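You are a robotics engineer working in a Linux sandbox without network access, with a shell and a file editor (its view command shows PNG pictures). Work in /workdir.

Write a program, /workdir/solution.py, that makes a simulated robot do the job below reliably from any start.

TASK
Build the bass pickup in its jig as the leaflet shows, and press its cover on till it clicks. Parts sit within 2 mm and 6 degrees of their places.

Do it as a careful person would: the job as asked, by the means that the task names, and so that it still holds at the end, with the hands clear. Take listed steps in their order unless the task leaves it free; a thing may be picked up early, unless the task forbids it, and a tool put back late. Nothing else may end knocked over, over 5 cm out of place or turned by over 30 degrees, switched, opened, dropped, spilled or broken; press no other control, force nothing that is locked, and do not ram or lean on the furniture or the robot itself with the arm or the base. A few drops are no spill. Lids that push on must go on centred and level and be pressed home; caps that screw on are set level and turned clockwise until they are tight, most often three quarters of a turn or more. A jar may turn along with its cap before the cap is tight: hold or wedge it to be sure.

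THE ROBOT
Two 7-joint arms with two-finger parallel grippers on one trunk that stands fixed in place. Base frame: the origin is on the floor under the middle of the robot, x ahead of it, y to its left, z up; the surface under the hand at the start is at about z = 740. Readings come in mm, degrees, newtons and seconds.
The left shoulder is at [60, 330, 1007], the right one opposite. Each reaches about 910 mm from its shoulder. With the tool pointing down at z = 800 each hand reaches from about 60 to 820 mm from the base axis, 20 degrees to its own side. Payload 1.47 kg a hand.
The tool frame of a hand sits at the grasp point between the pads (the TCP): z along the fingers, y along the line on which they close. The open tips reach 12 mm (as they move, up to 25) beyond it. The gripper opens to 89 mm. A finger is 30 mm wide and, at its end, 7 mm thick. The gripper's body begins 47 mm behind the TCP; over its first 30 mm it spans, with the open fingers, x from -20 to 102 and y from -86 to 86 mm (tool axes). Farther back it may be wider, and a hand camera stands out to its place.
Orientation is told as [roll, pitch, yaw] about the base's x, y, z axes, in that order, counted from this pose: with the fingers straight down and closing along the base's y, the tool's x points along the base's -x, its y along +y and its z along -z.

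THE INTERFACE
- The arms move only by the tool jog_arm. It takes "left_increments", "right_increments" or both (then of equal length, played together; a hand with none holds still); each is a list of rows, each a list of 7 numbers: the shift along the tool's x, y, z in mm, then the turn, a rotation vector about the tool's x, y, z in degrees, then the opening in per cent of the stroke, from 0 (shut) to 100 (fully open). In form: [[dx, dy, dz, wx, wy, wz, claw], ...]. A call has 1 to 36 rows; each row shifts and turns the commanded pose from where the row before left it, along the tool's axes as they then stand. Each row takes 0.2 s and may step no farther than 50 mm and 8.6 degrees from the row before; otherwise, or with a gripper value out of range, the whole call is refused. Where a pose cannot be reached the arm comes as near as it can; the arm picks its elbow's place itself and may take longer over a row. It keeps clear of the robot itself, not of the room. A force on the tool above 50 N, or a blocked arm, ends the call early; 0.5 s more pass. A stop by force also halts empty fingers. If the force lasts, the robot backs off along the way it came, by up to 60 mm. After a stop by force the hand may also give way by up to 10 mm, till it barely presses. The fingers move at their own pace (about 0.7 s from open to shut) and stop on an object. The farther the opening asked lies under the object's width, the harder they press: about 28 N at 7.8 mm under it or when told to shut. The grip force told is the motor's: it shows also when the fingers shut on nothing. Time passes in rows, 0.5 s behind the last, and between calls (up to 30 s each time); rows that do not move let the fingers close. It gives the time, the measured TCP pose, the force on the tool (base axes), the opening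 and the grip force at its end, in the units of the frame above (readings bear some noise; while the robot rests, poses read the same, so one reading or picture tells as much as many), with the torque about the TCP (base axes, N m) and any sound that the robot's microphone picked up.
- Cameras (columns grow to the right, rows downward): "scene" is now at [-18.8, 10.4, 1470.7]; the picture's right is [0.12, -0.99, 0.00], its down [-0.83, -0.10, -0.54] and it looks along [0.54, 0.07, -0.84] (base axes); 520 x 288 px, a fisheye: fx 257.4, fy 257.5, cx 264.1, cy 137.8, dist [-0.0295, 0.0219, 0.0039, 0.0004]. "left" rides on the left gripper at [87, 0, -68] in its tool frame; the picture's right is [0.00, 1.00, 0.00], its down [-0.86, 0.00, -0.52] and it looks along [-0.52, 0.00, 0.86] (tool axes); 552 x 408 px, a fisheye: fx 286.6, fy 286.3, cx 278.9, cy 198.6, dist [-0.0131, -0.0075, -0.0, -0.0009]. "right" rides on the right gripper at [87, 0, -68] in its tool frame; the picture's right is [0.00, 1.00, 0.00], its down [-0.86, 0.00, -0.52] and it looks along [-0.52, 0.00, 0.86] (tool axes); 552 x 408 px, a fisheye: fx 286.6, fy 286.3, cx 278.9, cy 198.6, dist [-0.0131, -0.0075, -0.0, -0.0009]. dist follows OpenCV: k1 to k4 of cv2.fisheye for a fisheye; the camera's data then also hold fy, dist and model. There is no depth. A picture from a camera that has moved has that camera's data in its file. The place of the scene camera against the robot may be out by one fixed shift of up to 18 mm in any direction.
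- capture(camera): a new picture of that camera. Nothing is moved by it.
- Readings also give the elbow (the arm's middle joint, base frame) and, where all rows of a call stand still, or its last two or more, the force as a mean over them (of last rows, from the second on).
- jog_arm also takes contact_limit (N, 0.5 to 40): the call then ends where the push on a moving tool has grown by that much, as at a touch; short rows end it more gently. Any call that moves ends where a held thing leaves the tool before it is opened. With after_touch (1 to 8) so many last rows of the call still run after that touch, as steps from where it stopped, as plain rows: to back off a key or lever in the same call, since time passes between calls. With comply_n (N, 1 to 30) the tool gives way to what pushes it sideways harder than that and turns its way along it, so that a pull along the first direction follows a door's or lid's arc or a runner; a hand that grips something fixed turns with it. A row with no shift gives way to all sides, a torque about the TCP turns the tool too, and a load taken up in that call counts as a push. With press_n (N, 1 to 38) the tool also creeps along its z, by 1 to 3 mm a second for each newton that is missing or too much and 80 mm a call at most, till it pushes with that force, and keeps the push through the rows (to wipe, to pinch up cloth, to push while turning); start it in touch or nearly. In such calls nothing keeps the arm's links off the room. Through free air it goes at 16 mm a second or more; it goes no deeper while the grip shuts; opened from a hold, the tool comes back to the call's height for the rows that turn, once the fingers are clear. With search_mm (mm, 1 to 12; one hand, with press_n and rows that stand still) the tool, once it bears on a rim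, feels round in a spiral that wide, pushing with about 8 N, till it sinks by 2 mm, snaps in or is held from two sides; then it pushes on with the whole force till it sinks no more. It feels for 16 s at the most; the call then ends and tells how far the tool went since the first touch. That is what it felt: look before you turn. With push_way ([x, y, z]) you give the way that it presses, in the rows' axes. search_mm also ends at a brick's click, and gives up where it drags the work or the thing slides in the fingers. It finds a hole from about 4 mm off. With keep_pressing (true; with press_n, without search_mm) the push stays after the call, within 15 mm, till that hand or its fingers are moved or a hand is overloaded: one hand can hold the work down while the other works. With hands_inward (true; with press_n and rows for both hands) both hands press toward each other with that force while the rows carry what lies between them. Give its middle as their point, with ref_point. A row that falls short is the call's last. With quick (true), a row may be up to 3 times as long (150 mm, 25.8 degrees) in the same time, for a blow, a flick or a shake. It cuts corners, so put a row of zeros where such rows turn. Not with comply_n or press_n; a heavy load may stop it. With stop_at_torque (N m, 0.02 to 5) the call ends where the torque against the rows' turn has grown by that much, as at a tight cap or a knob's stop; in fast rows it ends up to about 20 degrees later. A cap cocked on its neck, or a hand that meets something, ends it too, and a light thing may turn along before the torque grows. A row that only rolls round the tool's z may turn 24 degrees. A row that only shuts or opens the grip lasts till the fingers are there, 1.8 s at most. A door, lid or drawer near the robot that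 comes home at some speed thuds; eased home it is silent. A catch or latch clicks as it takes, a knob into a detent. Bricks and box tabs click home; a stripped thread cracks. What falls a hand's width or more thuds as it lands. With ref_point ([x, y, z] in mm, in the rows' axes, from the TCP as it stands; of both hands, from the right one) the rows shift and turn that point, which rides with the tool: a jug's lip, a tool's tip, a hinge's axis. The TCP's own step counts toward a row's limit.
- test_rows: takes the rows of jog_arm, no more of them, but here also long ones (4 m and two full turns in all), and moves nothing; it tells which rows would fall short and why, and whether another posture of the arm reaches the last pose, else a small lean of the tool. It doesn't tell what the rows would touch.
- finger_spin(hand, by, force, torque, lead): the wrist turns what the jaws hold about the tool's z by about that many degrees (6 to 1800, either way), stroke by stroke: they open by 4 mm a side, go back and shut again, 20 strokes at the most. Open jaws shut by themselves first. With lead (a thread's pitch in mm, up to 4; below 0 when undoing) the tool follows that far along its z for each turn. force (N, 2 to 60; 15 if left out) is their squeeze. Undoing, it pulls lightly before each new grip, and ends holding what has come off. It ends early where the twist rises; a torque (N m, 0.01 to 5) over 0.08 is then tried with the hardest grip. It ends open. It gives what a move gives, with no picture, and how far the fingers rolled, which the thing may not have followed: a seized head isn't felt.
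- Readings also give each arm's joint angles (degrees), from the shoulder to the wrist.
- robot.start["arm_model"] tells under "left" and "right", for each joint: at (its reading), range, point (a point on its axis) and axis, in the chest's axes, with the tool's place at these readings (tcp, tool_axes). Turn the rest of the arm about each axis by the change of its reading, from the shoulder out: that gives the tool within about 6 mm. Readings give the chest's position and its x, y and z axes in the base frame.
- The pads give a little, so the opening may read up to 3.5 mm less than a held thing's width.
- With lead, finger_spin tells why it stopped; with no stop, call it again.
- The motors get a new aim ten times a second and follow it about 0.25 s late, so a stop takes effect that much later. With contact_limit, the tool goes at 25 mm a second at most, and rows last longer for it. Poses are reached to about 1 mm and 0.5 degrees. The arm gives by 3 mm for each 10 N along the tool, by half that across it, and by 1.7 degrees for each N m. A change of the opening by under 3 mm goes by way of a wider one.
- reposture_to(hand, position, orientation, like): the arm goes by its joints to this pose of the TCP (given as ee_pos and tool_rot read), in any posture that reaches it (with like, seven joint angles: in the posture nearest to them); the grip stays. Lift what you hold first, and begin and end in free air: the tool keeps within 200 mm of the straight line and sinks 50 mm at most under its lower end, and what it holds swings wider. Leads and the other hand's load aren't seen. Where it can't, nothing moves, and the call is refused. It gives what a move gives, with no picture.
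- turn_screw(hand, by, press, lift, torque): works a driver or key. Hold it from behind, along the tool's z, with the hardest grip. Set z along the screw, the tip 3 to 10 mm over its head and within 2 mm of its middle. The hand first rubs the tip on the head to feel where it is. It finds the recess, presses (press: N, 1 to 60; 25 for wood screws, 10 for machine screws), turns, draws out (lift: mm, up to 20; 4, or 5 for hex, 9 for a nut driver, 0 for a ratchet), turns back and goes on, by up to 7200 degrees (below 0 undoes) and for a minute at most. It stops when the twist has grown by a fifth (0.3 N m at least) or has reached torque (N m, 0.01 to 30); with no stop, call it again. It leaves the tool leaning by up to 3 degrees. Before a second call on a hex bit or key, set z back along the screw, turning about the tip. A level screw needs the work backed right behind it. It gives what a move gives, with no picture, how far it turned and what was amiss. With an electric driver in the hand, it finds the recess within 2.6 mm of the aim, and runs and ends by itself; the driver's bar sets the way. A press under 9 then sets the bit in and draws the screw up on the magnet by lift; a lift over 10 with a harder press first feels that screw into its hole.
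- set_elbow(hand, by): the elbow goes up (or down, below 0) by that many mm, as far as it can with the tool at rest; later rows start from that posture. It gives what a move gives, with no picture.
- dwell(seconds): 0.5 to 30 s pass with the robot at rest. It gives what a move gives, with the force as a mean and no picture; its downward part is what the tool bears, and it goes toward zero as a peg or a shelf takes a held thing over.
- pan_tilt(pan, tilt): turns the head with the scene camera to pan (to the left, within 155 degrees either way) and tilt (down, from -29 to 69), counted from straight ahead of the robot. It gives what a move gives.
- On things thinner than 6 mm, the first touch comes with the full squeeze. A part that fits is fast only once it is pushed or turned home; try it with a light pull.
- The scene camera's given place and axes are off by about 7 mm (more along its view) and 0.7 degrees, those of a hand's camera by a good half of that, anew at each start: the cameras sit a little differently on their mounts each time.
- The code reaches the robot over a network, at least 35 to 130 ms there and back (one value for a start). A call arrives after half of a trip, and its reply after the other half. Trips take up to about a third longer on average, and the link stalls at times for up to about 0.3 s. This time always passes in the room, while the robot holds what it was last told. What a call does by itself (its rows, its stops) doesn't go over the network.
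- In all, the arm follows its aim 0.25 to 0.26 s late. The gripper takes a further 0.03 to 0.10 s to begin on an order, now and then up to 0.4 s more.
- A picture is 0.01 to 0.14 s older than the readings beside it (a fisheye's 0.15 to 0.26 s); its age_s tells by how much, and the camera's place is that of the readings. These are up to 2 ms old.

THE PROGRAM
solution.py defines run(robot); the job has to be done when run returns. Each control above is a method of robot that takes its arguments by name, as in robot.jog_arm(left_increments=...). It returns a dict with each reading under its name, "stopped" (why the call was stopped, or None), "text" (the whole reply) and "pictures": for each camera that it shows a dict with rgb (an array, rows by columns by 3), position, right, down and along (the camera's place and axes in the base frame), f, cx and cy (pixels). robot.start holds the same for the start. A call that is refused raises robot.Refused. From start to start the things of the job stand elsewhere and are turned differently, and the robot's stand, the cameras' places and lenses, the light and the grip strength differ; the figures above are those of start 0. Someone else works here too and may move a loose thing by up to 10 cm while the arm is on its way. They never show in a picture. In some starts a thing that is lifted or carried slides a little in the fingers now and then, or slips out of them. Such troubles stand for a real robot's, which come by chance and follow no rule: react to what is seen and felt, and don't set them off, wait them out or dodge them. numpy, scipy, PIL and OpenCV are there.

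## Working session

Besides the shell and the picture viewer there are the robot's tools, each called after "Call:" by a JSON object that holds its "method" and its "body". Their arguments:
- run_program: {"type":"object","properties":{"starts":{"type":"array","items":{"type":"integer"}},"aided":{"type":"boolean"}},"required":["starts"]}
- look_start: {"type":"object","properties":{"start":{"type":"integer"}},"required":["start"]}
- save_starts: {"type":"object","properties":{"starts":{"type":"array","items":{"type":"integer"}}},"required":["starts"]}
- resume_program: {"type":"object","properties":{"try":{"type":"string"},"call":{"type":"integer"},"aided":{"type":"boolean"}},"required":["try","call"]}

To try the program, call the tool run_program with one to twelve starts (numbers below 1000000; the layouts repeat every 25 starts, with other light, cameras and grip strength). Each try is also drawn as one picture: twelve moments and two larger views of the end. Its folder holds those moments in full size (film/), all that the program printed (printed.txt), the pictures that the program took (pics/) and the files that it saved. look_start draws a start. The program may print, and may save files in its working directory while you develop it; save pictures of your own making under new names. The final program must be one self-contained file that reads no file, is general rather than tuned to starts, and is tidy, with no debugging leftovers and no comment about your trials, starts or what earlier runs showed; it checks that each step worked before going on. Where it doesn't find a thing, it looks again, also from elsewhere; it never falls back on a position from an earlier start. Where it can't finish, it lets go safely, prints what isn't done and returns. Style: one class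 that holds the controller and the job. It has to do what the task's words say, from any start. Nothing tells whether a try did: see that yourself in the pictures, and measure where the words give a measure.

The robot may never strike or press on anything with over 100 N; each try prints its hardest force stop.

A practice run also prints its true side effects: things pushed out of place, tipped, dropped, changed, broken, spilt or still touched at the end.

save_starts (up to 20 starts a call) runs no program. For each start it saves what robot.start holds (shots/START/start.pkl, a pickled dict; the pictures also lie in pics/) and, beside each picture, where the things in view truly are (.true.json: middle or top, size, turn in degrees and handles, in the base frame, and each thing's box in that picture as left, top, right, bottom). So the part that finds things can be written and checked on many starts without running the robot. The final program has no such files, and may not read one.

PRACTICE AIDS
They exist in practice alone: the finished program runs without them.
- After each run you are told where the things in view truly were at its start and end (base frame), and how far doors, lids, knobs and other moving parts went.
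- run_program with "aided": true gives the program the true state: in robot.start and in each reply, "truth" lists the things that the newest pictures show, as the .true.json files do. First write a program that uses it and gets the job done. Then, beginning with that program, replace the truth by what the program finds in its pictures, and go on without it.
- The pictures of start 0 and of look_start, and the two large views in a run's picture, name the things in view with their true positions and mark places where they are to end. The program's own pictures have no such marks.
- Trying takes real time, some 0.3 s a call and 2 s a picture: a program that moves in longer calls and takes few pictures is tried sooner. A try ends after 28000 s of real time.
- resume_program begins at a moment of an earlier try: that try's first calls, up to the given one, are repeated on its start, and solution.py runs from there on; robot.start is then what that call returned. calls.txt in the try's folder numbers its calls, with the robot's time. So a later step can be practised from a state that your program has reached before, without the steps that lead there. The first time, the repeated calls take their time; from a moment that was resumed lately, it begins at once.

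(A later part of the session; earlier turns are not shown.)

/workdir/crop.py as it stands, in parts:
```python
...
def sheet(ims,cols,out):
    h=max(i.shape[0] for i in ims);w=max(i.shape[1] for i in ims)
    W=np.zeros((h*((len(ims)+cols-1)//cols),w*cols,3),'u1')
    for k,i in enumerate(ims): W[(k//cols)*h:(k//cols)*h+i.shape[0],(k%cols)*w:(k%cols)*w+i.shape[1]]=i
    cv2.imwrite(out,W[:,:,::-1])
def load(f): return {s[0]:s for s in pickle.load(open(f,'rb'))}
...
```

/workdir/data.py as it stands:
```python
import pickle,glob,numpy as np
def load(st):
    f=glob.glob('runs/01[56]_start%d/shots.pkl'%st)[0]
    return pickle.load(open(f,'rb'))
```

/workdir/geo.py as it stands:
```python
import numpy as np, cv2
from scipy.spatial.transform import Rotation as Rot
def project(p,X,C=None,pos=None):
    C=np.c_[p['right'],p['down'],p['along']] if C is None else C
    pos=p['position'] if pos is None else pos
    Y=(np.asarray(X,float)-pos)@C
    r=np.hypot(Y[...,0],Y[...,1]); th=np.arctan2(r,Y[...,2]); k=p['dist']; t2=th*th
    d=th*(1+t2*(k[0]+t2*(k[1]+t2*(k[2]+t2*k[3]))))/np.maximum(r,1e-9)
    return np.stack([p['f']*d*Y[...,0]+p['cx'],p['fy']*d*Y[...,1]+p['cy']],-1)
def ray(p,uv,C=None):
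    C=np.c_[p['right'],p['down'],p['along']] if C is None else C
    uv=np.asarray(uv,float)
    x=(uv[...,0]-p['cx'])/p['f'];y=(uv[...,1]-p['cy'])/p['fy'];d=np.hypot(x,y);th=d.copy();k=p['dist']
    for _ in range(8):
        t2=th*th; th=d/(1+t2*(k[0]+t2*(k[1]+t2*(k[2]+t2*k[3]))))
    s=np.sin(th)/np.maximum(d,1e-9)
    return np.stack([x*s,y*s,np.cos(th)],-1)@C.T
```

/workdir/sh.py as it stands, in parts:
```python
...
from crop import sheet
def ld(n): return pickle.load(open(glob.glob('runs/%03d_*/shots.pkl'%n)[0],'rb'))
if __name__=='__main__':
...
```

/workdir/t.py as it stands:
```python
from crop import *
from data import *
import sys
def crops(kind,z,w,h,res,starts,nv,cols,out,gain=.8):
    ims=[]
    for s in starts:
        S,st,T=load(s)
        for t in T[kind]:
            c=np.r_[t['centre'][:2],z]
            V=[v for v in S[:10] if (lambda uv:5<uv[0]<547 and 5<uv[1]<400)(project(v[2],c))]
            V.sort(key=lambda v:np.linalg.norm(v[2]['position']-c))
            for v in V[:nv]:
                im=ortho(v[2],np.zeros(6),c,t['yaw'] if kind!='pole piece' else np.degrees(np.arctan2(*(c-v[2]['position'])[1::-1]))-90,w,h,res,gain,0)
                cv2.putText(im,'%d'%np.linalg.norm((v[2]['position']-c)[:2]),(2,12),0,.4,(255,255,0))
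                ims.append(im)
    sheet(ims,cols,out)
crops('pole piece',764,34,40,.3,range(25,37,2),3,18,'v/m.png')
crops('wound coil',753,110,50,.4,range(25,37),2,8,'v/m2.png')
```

View /workdir/v/m.png

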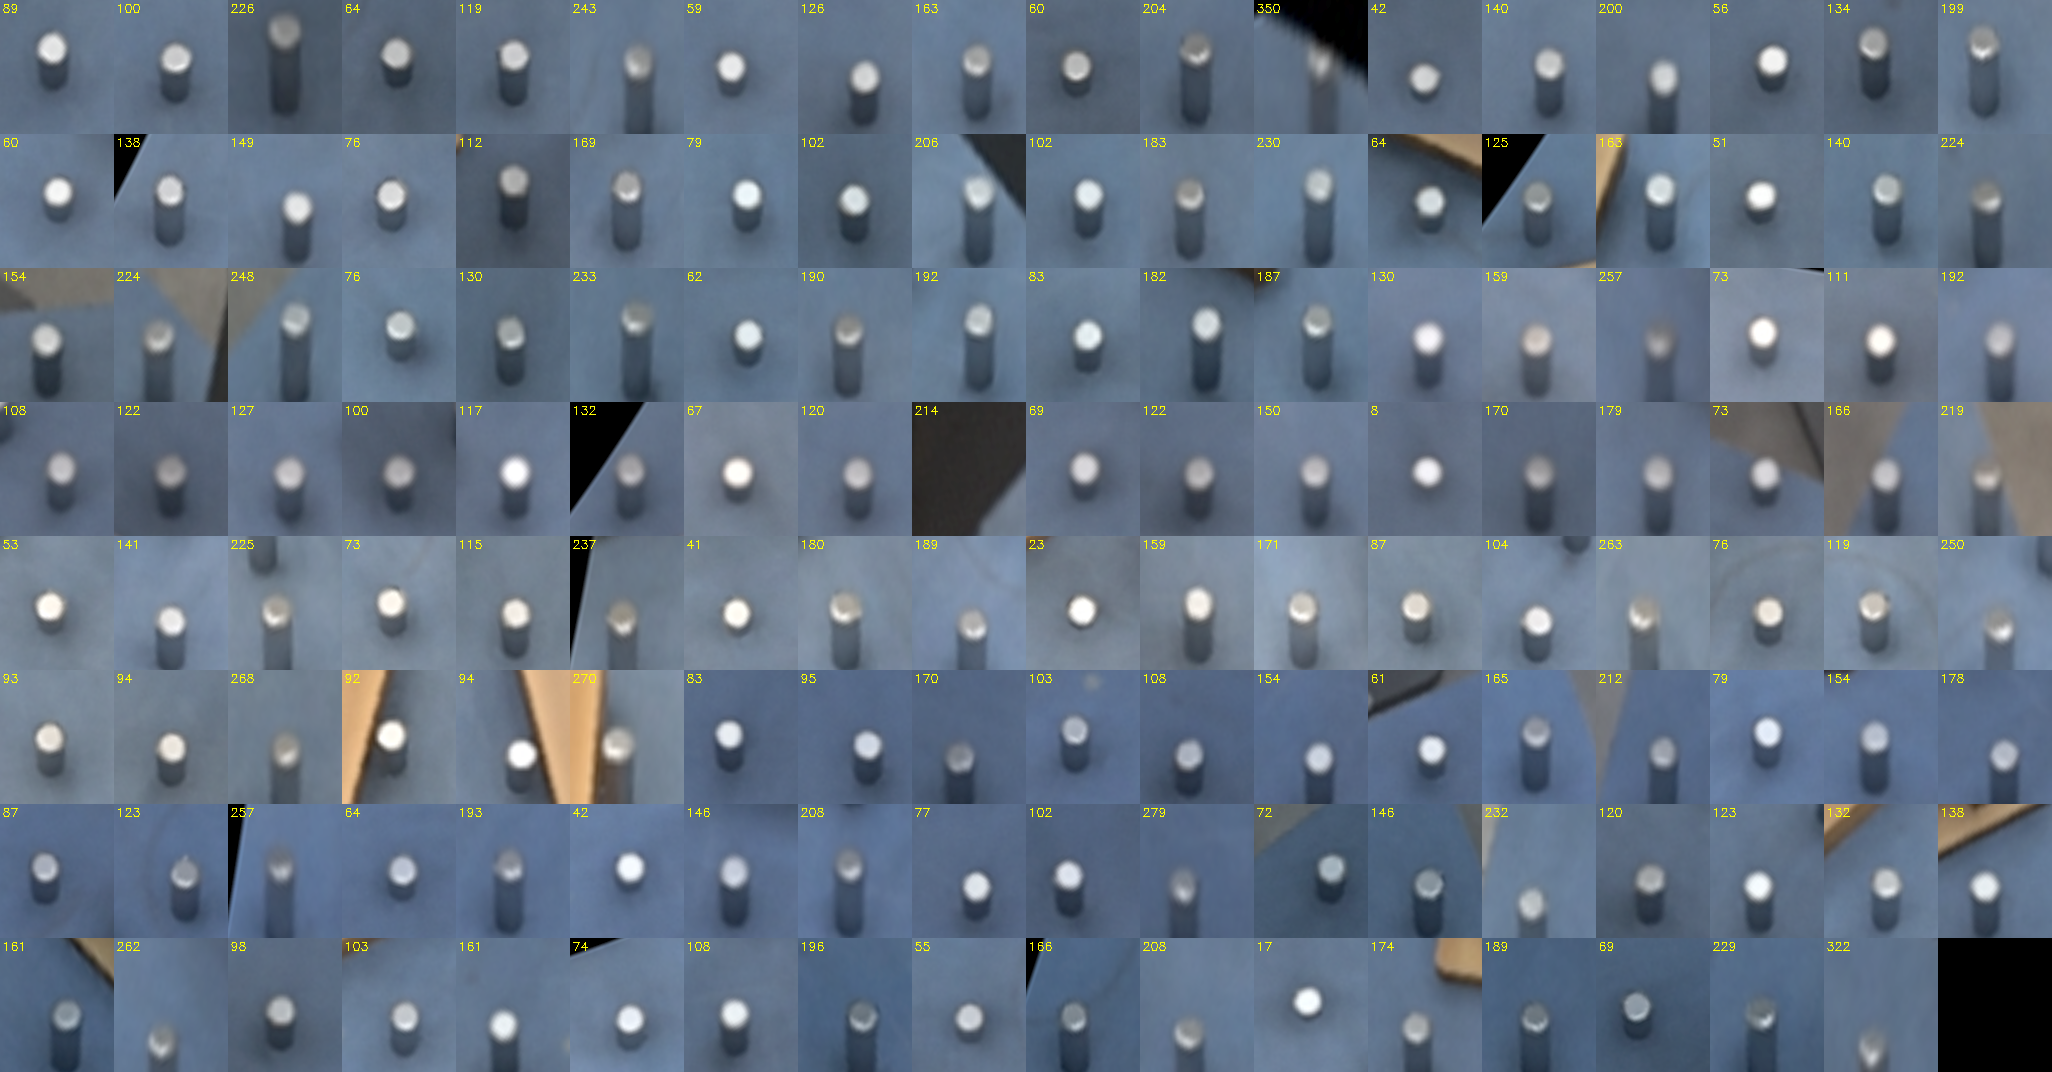

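View /workdir/v/m2.png

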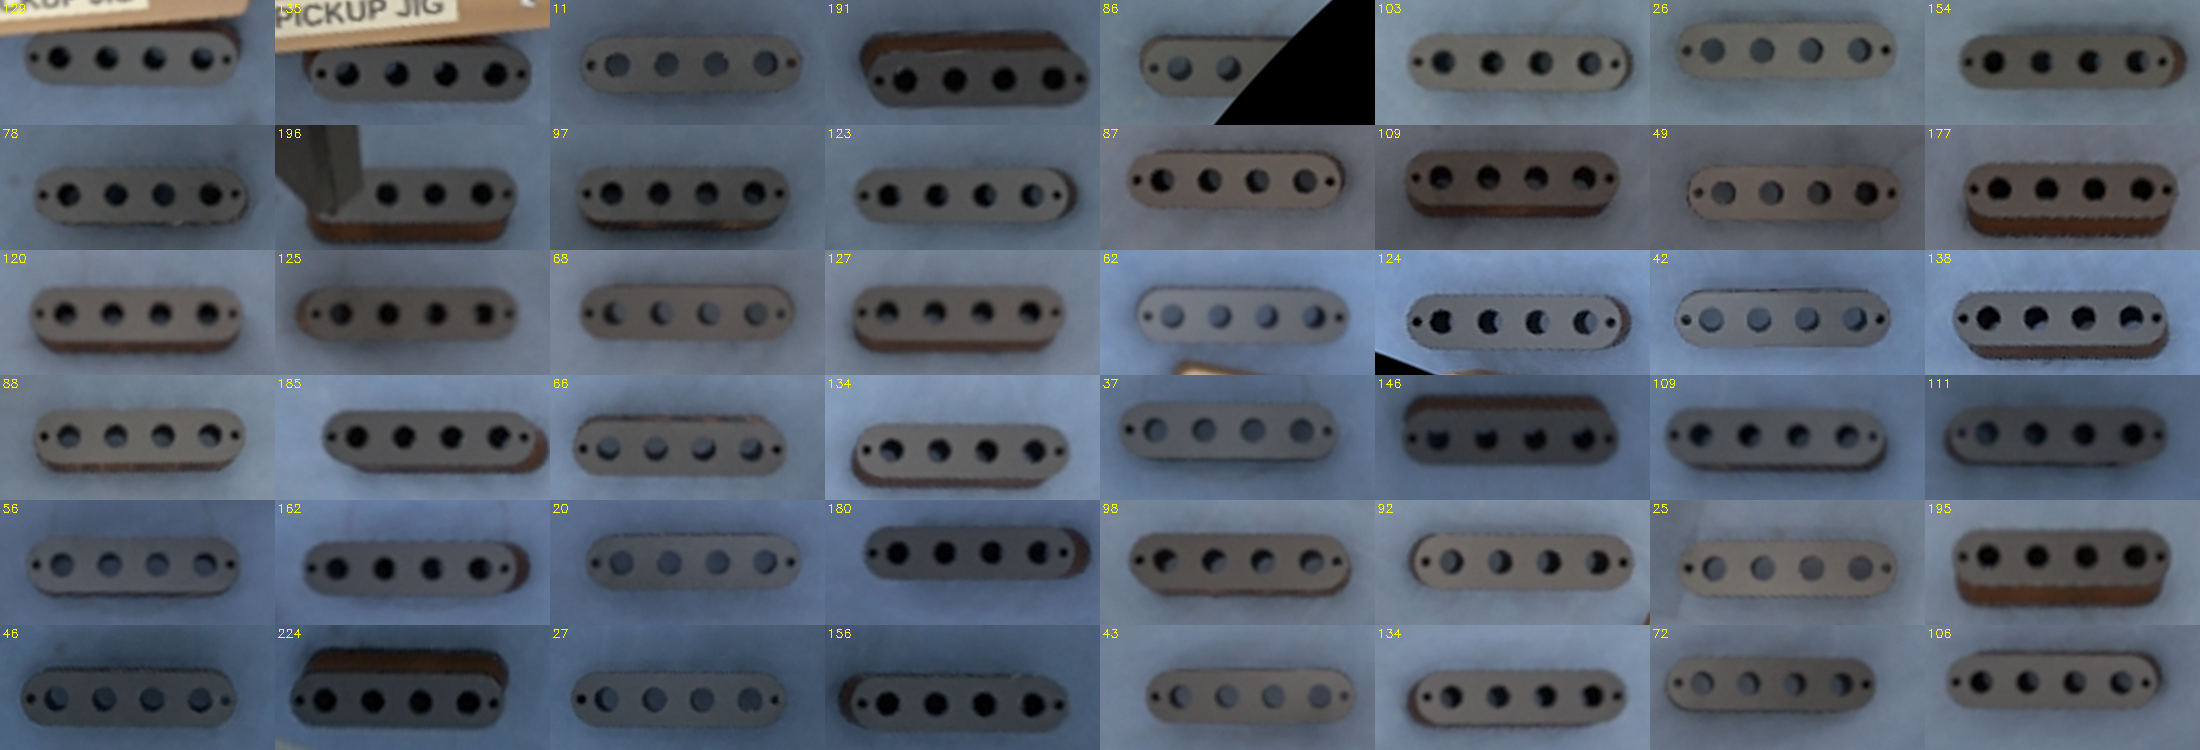

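```bash
cd /workdir && python3 - <<'EOF'
import pickle,glob
from crop import *
ims=[]
for r in (8,9,10,11,12,13,14):
    S=pickle.load(open(glob.glob('runs/%03d_*/shots.pkl'%r)[0],'rb'))
    print(r,[s[0] for s in S])
S=pickle.load(open(glob.glob('runs/011_*/shots.pkl')[0],'rb'))
for s in S:
    if s[0].startswith('q'):
        im=s[2]['rgb'][::-1,::-1][40:240,190:360]
        im=cv2.resize((255*(im/255.)**.7).astype('u1'),None,fx=2,fy=2,interpolation=cv2.INTER_CUBIC)
        cv2.putText(im,s[0],(2,12),0,.5,(255,255,0));ims.append(im)
sheet(ims[:18],6,'v/m.png')
EOF
```

```text
8 ['g0', 'g1', 'g2', 'g3', 'f0', 'f10', 'f25', 'f55', 'f100']
9 ['a0', 'a1', 'a2', 'a3', 'a4', 'a5', 'a6', 'a7', 'a8', 'b0', 'b1', 'b2', 'b3', 'b4', 'b5', 'b6', 'b7', 'b8']
10 ['pa', 'pb', 'pc', 'pe', 'ba', 'bb', 'bc', 'be', 'ca', 'cb', 'cc', 'ce', 'd', 'ea', 'eb', 'ec', 'ee']
11 ['pa', 'pb', 'pc', 'pe', 'ba', 'bb', 'bc', 'be', 'ca', 'cb', 'cc', 'cd', 'ce', 'd', 'ea', 'eb', 'ec', 'ee', 'q0a', 'q0b', 'q0c', 'q0d', 'q0e', 'q1a', 'q1b', 'q1c', 'q1e', 'q2a', 'q2b', 'q2c', 'q2e', 'q3a', 'q3b', 'q3c', 'q3e', 'q4a', 'q4b', 'q4c', 'q4e', 'q5a', 'q5b', 'q5c', 'q5e', 'q6a', 'q6b', 'q6c', 'q6e', 'q7a', 'q7b', 'q7c', 'q7d', 'q7e']
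12 ['qa', 'qb', 'qc', 'qe', 'v0', 'ka', 'kb', 'kc0', 'kc1', 'kd', 'm5', 'm10', 'm15', 'm20', 'm25', 'm30', 'm38', 'n']
13 ['pb', 'pe', 'bb', 'be', 'cb', 'ce', 'd', 'eb', 'ee', 'q0b', 'q0e', 'q1b', 'q1e', 'q2b', 'q2e', 'q3b', 'q3e', 'q4b', 'q4e', 'q5b', 'q5e', 'q6b', 'q6e', 'q7b', 'q7d', 'q7e', 'v0', 'kb', 'kc0', 'kc1', 'kd', 'm5', 'm10', 'm15', 'm20', 'm25', 'm30', 'm38', 'n']
14 ['pb', 'pe', 'bb', 'be', 'cb', 'ce', 'd', 'eb', 'ee', 'q0b', 'q0e', 'q1b', 'q1e', 'q2b', 'q2e', 'q3b', 'q3e', 'q4b', 'q4e', 'q5b', 'q5e', 'q6b', 'q6e', 'q7b', 'q7d', 'q7e', 'v0', 'kb', 'kc0', 'kd', 'm5', 'm9', 'm13', 'm17', 'm22', 'm28', 'm36', 'n']
```

View /workdir/v/m.png

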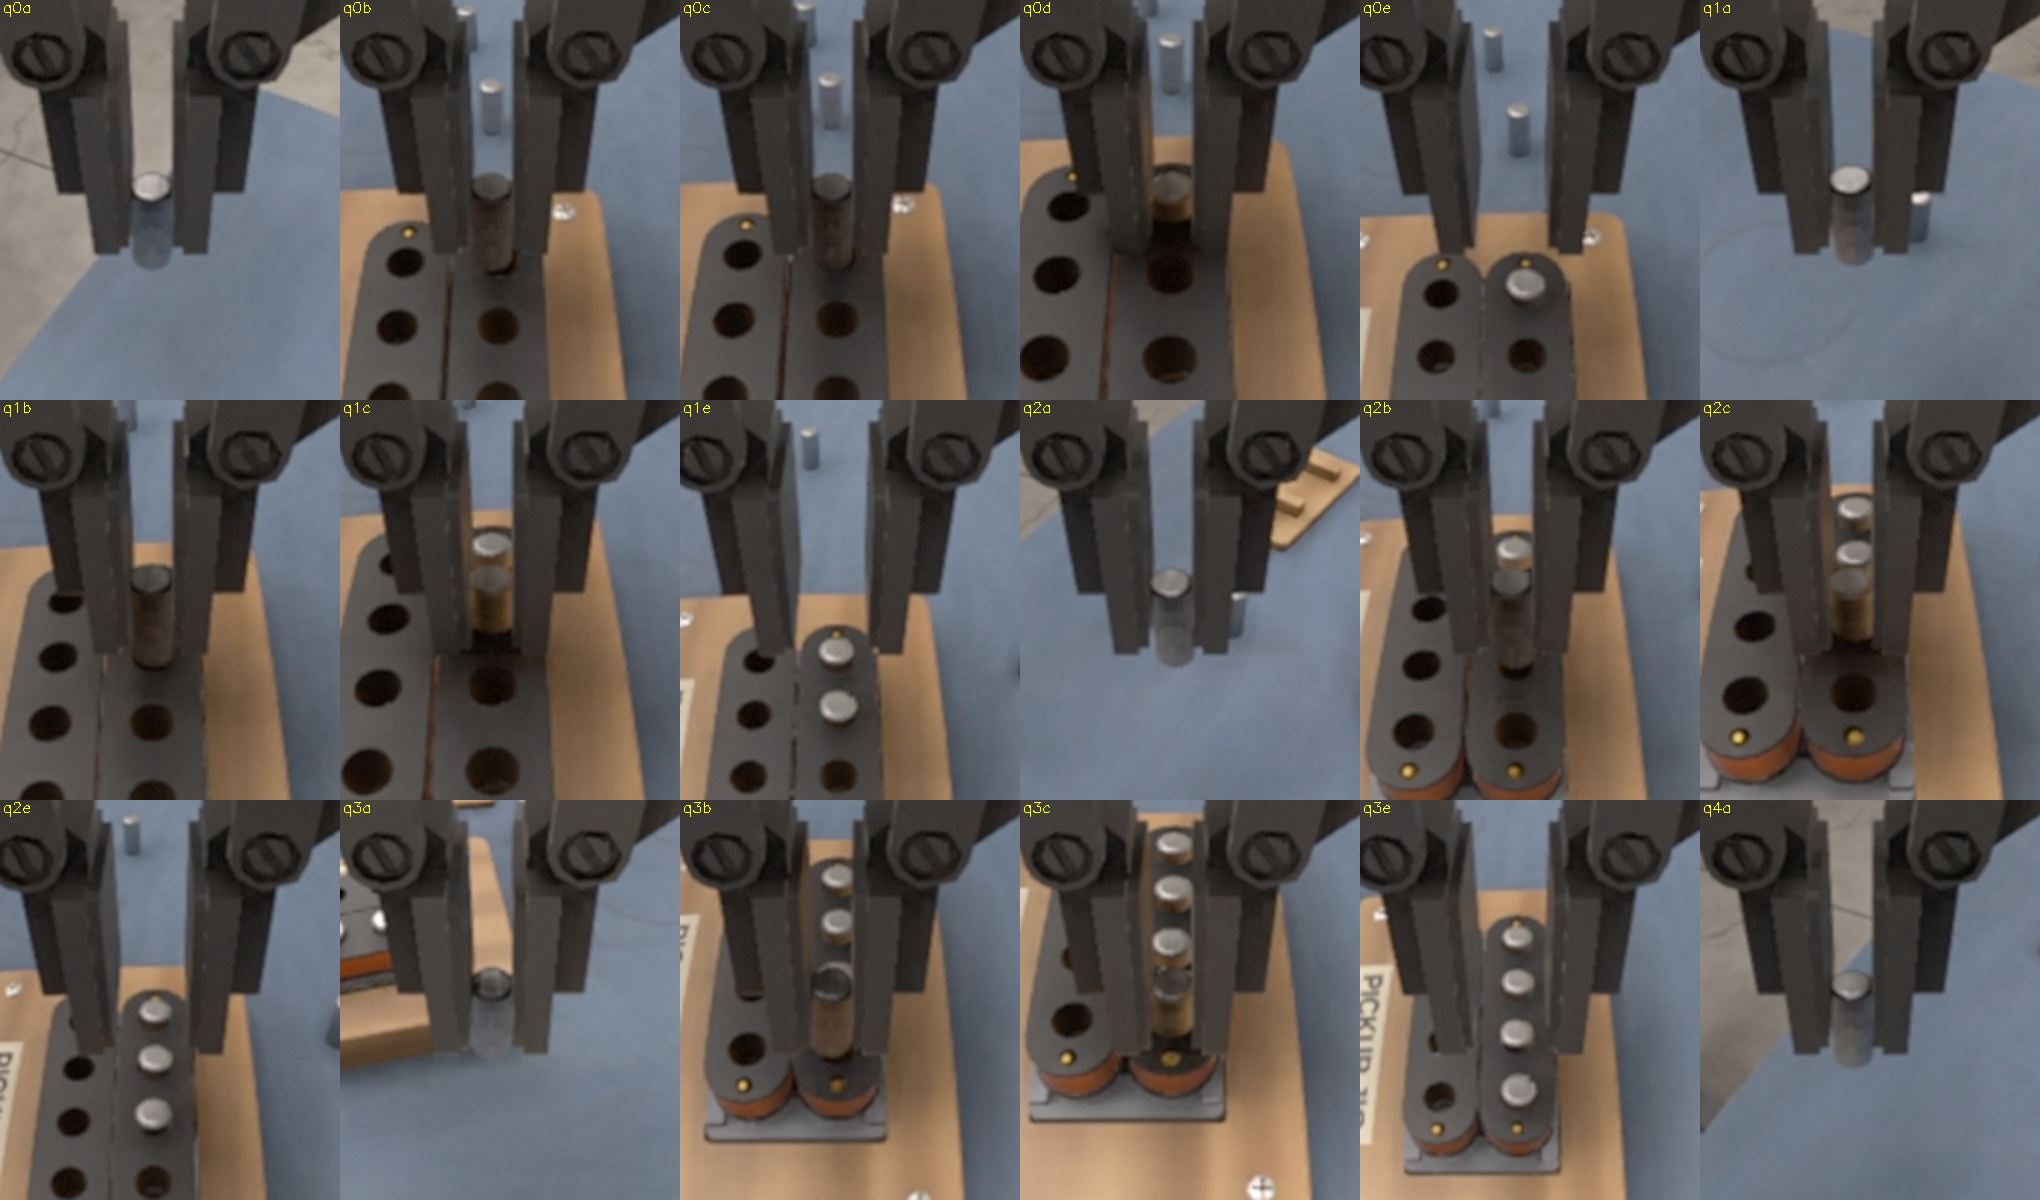

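```bash
cd /workdir && python3 - <<'EOF'
from crop import *
from data import *
for s in range(25,37):
    S,st,T=load(s); print(s,T['pole holder'][0]['centre'],T['pole holder'][0]['foot_top_z'],T['leaflet'][0]['centre'],T['leaflet'][0]['yaw'],T['leaflet'][0]['size'],len(T['pole piece']))
exec(open('t.py').read().split("crops('pole")[0])
crops('magnet rest',744,120,70,.3,range(25,37,2),2,6,'v/m.png')
crops('pickup baseplate',745,120,70,.3,range(25,37,2),2,6,'v/m2.png')
a=cv2.imread('v/m.png');b=cv2.imread('v/m2.png');cv2.imwrite('v/m.png',np.vstack([a,b]))
EOF
```

```text
25 [685.0, -130.0, 747.0] [740.0, 754.0] [923.0, 93.0, 873.0] -84.0 [420.0, 193.0, 265.0] 8
26 [685.0, -230.0, 747.0] [740.0, 754.0] [940.0, -86.0, 873.0] -78.0 [420.0, 193.0, 265.0] 8
27 [585.0, -130.0, 747.0] [740.0, 754.0] [836.0, 94.0, 873.0] -97.0 [420.0, 193.0, 265.0] 8
28 [635.0, -180.0, 747.0] [740.0, 754.0] [885.0, 14.0, 873.0] -89.0 [420.0, 193.0, 265.0] 8
29 [685.0, -180.0, 747.0] [740.0, 754.0] [939.0, -4.0, 873.0] -77.0 [420.0, 193.0, 265.0] 8
30 [635.0, -130.0, 747.0] [740.0, 754.0] [894.0, 13.0, 873.0] -91.0 [420.0, 193.0, 265.0] 8
31 [635.0, -180.0, 747.0] [740.0, 754.0] [875.0, -60.0, 873.0] -92.0 [420.0, 193.0, 265.0] 8
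32 [585.0, -80.0, 747.0] [740.0, 754.0] [802.0, 101.0, 873.0] -94.0 [420.0, 193.0, 265.0] 8
33 [685.0, -180.0, 747.0] [740.0, 754.0] [921.0, -81.0, 873.0] -87.0 [420.0, 193.0, 265.0] 8
34 [685.0, -80.0, 747.0] [740.0, 754.0] [917.0, 127.0, 873.0] -92.0 [420.0, 193.0, 265.0] 8
35 [685.0, -130.0, 747.0] [740.0, 754.0] [910.0, 13.0, 873.0] -96.0 [420.0, 193.0, 265.0] 8
36 [635.0, -230.0, 747.0] [740.0, 754.0] [888.0, -12.0, 873.0] -95.0 [420.0, 193.0, 265.0] 8
```

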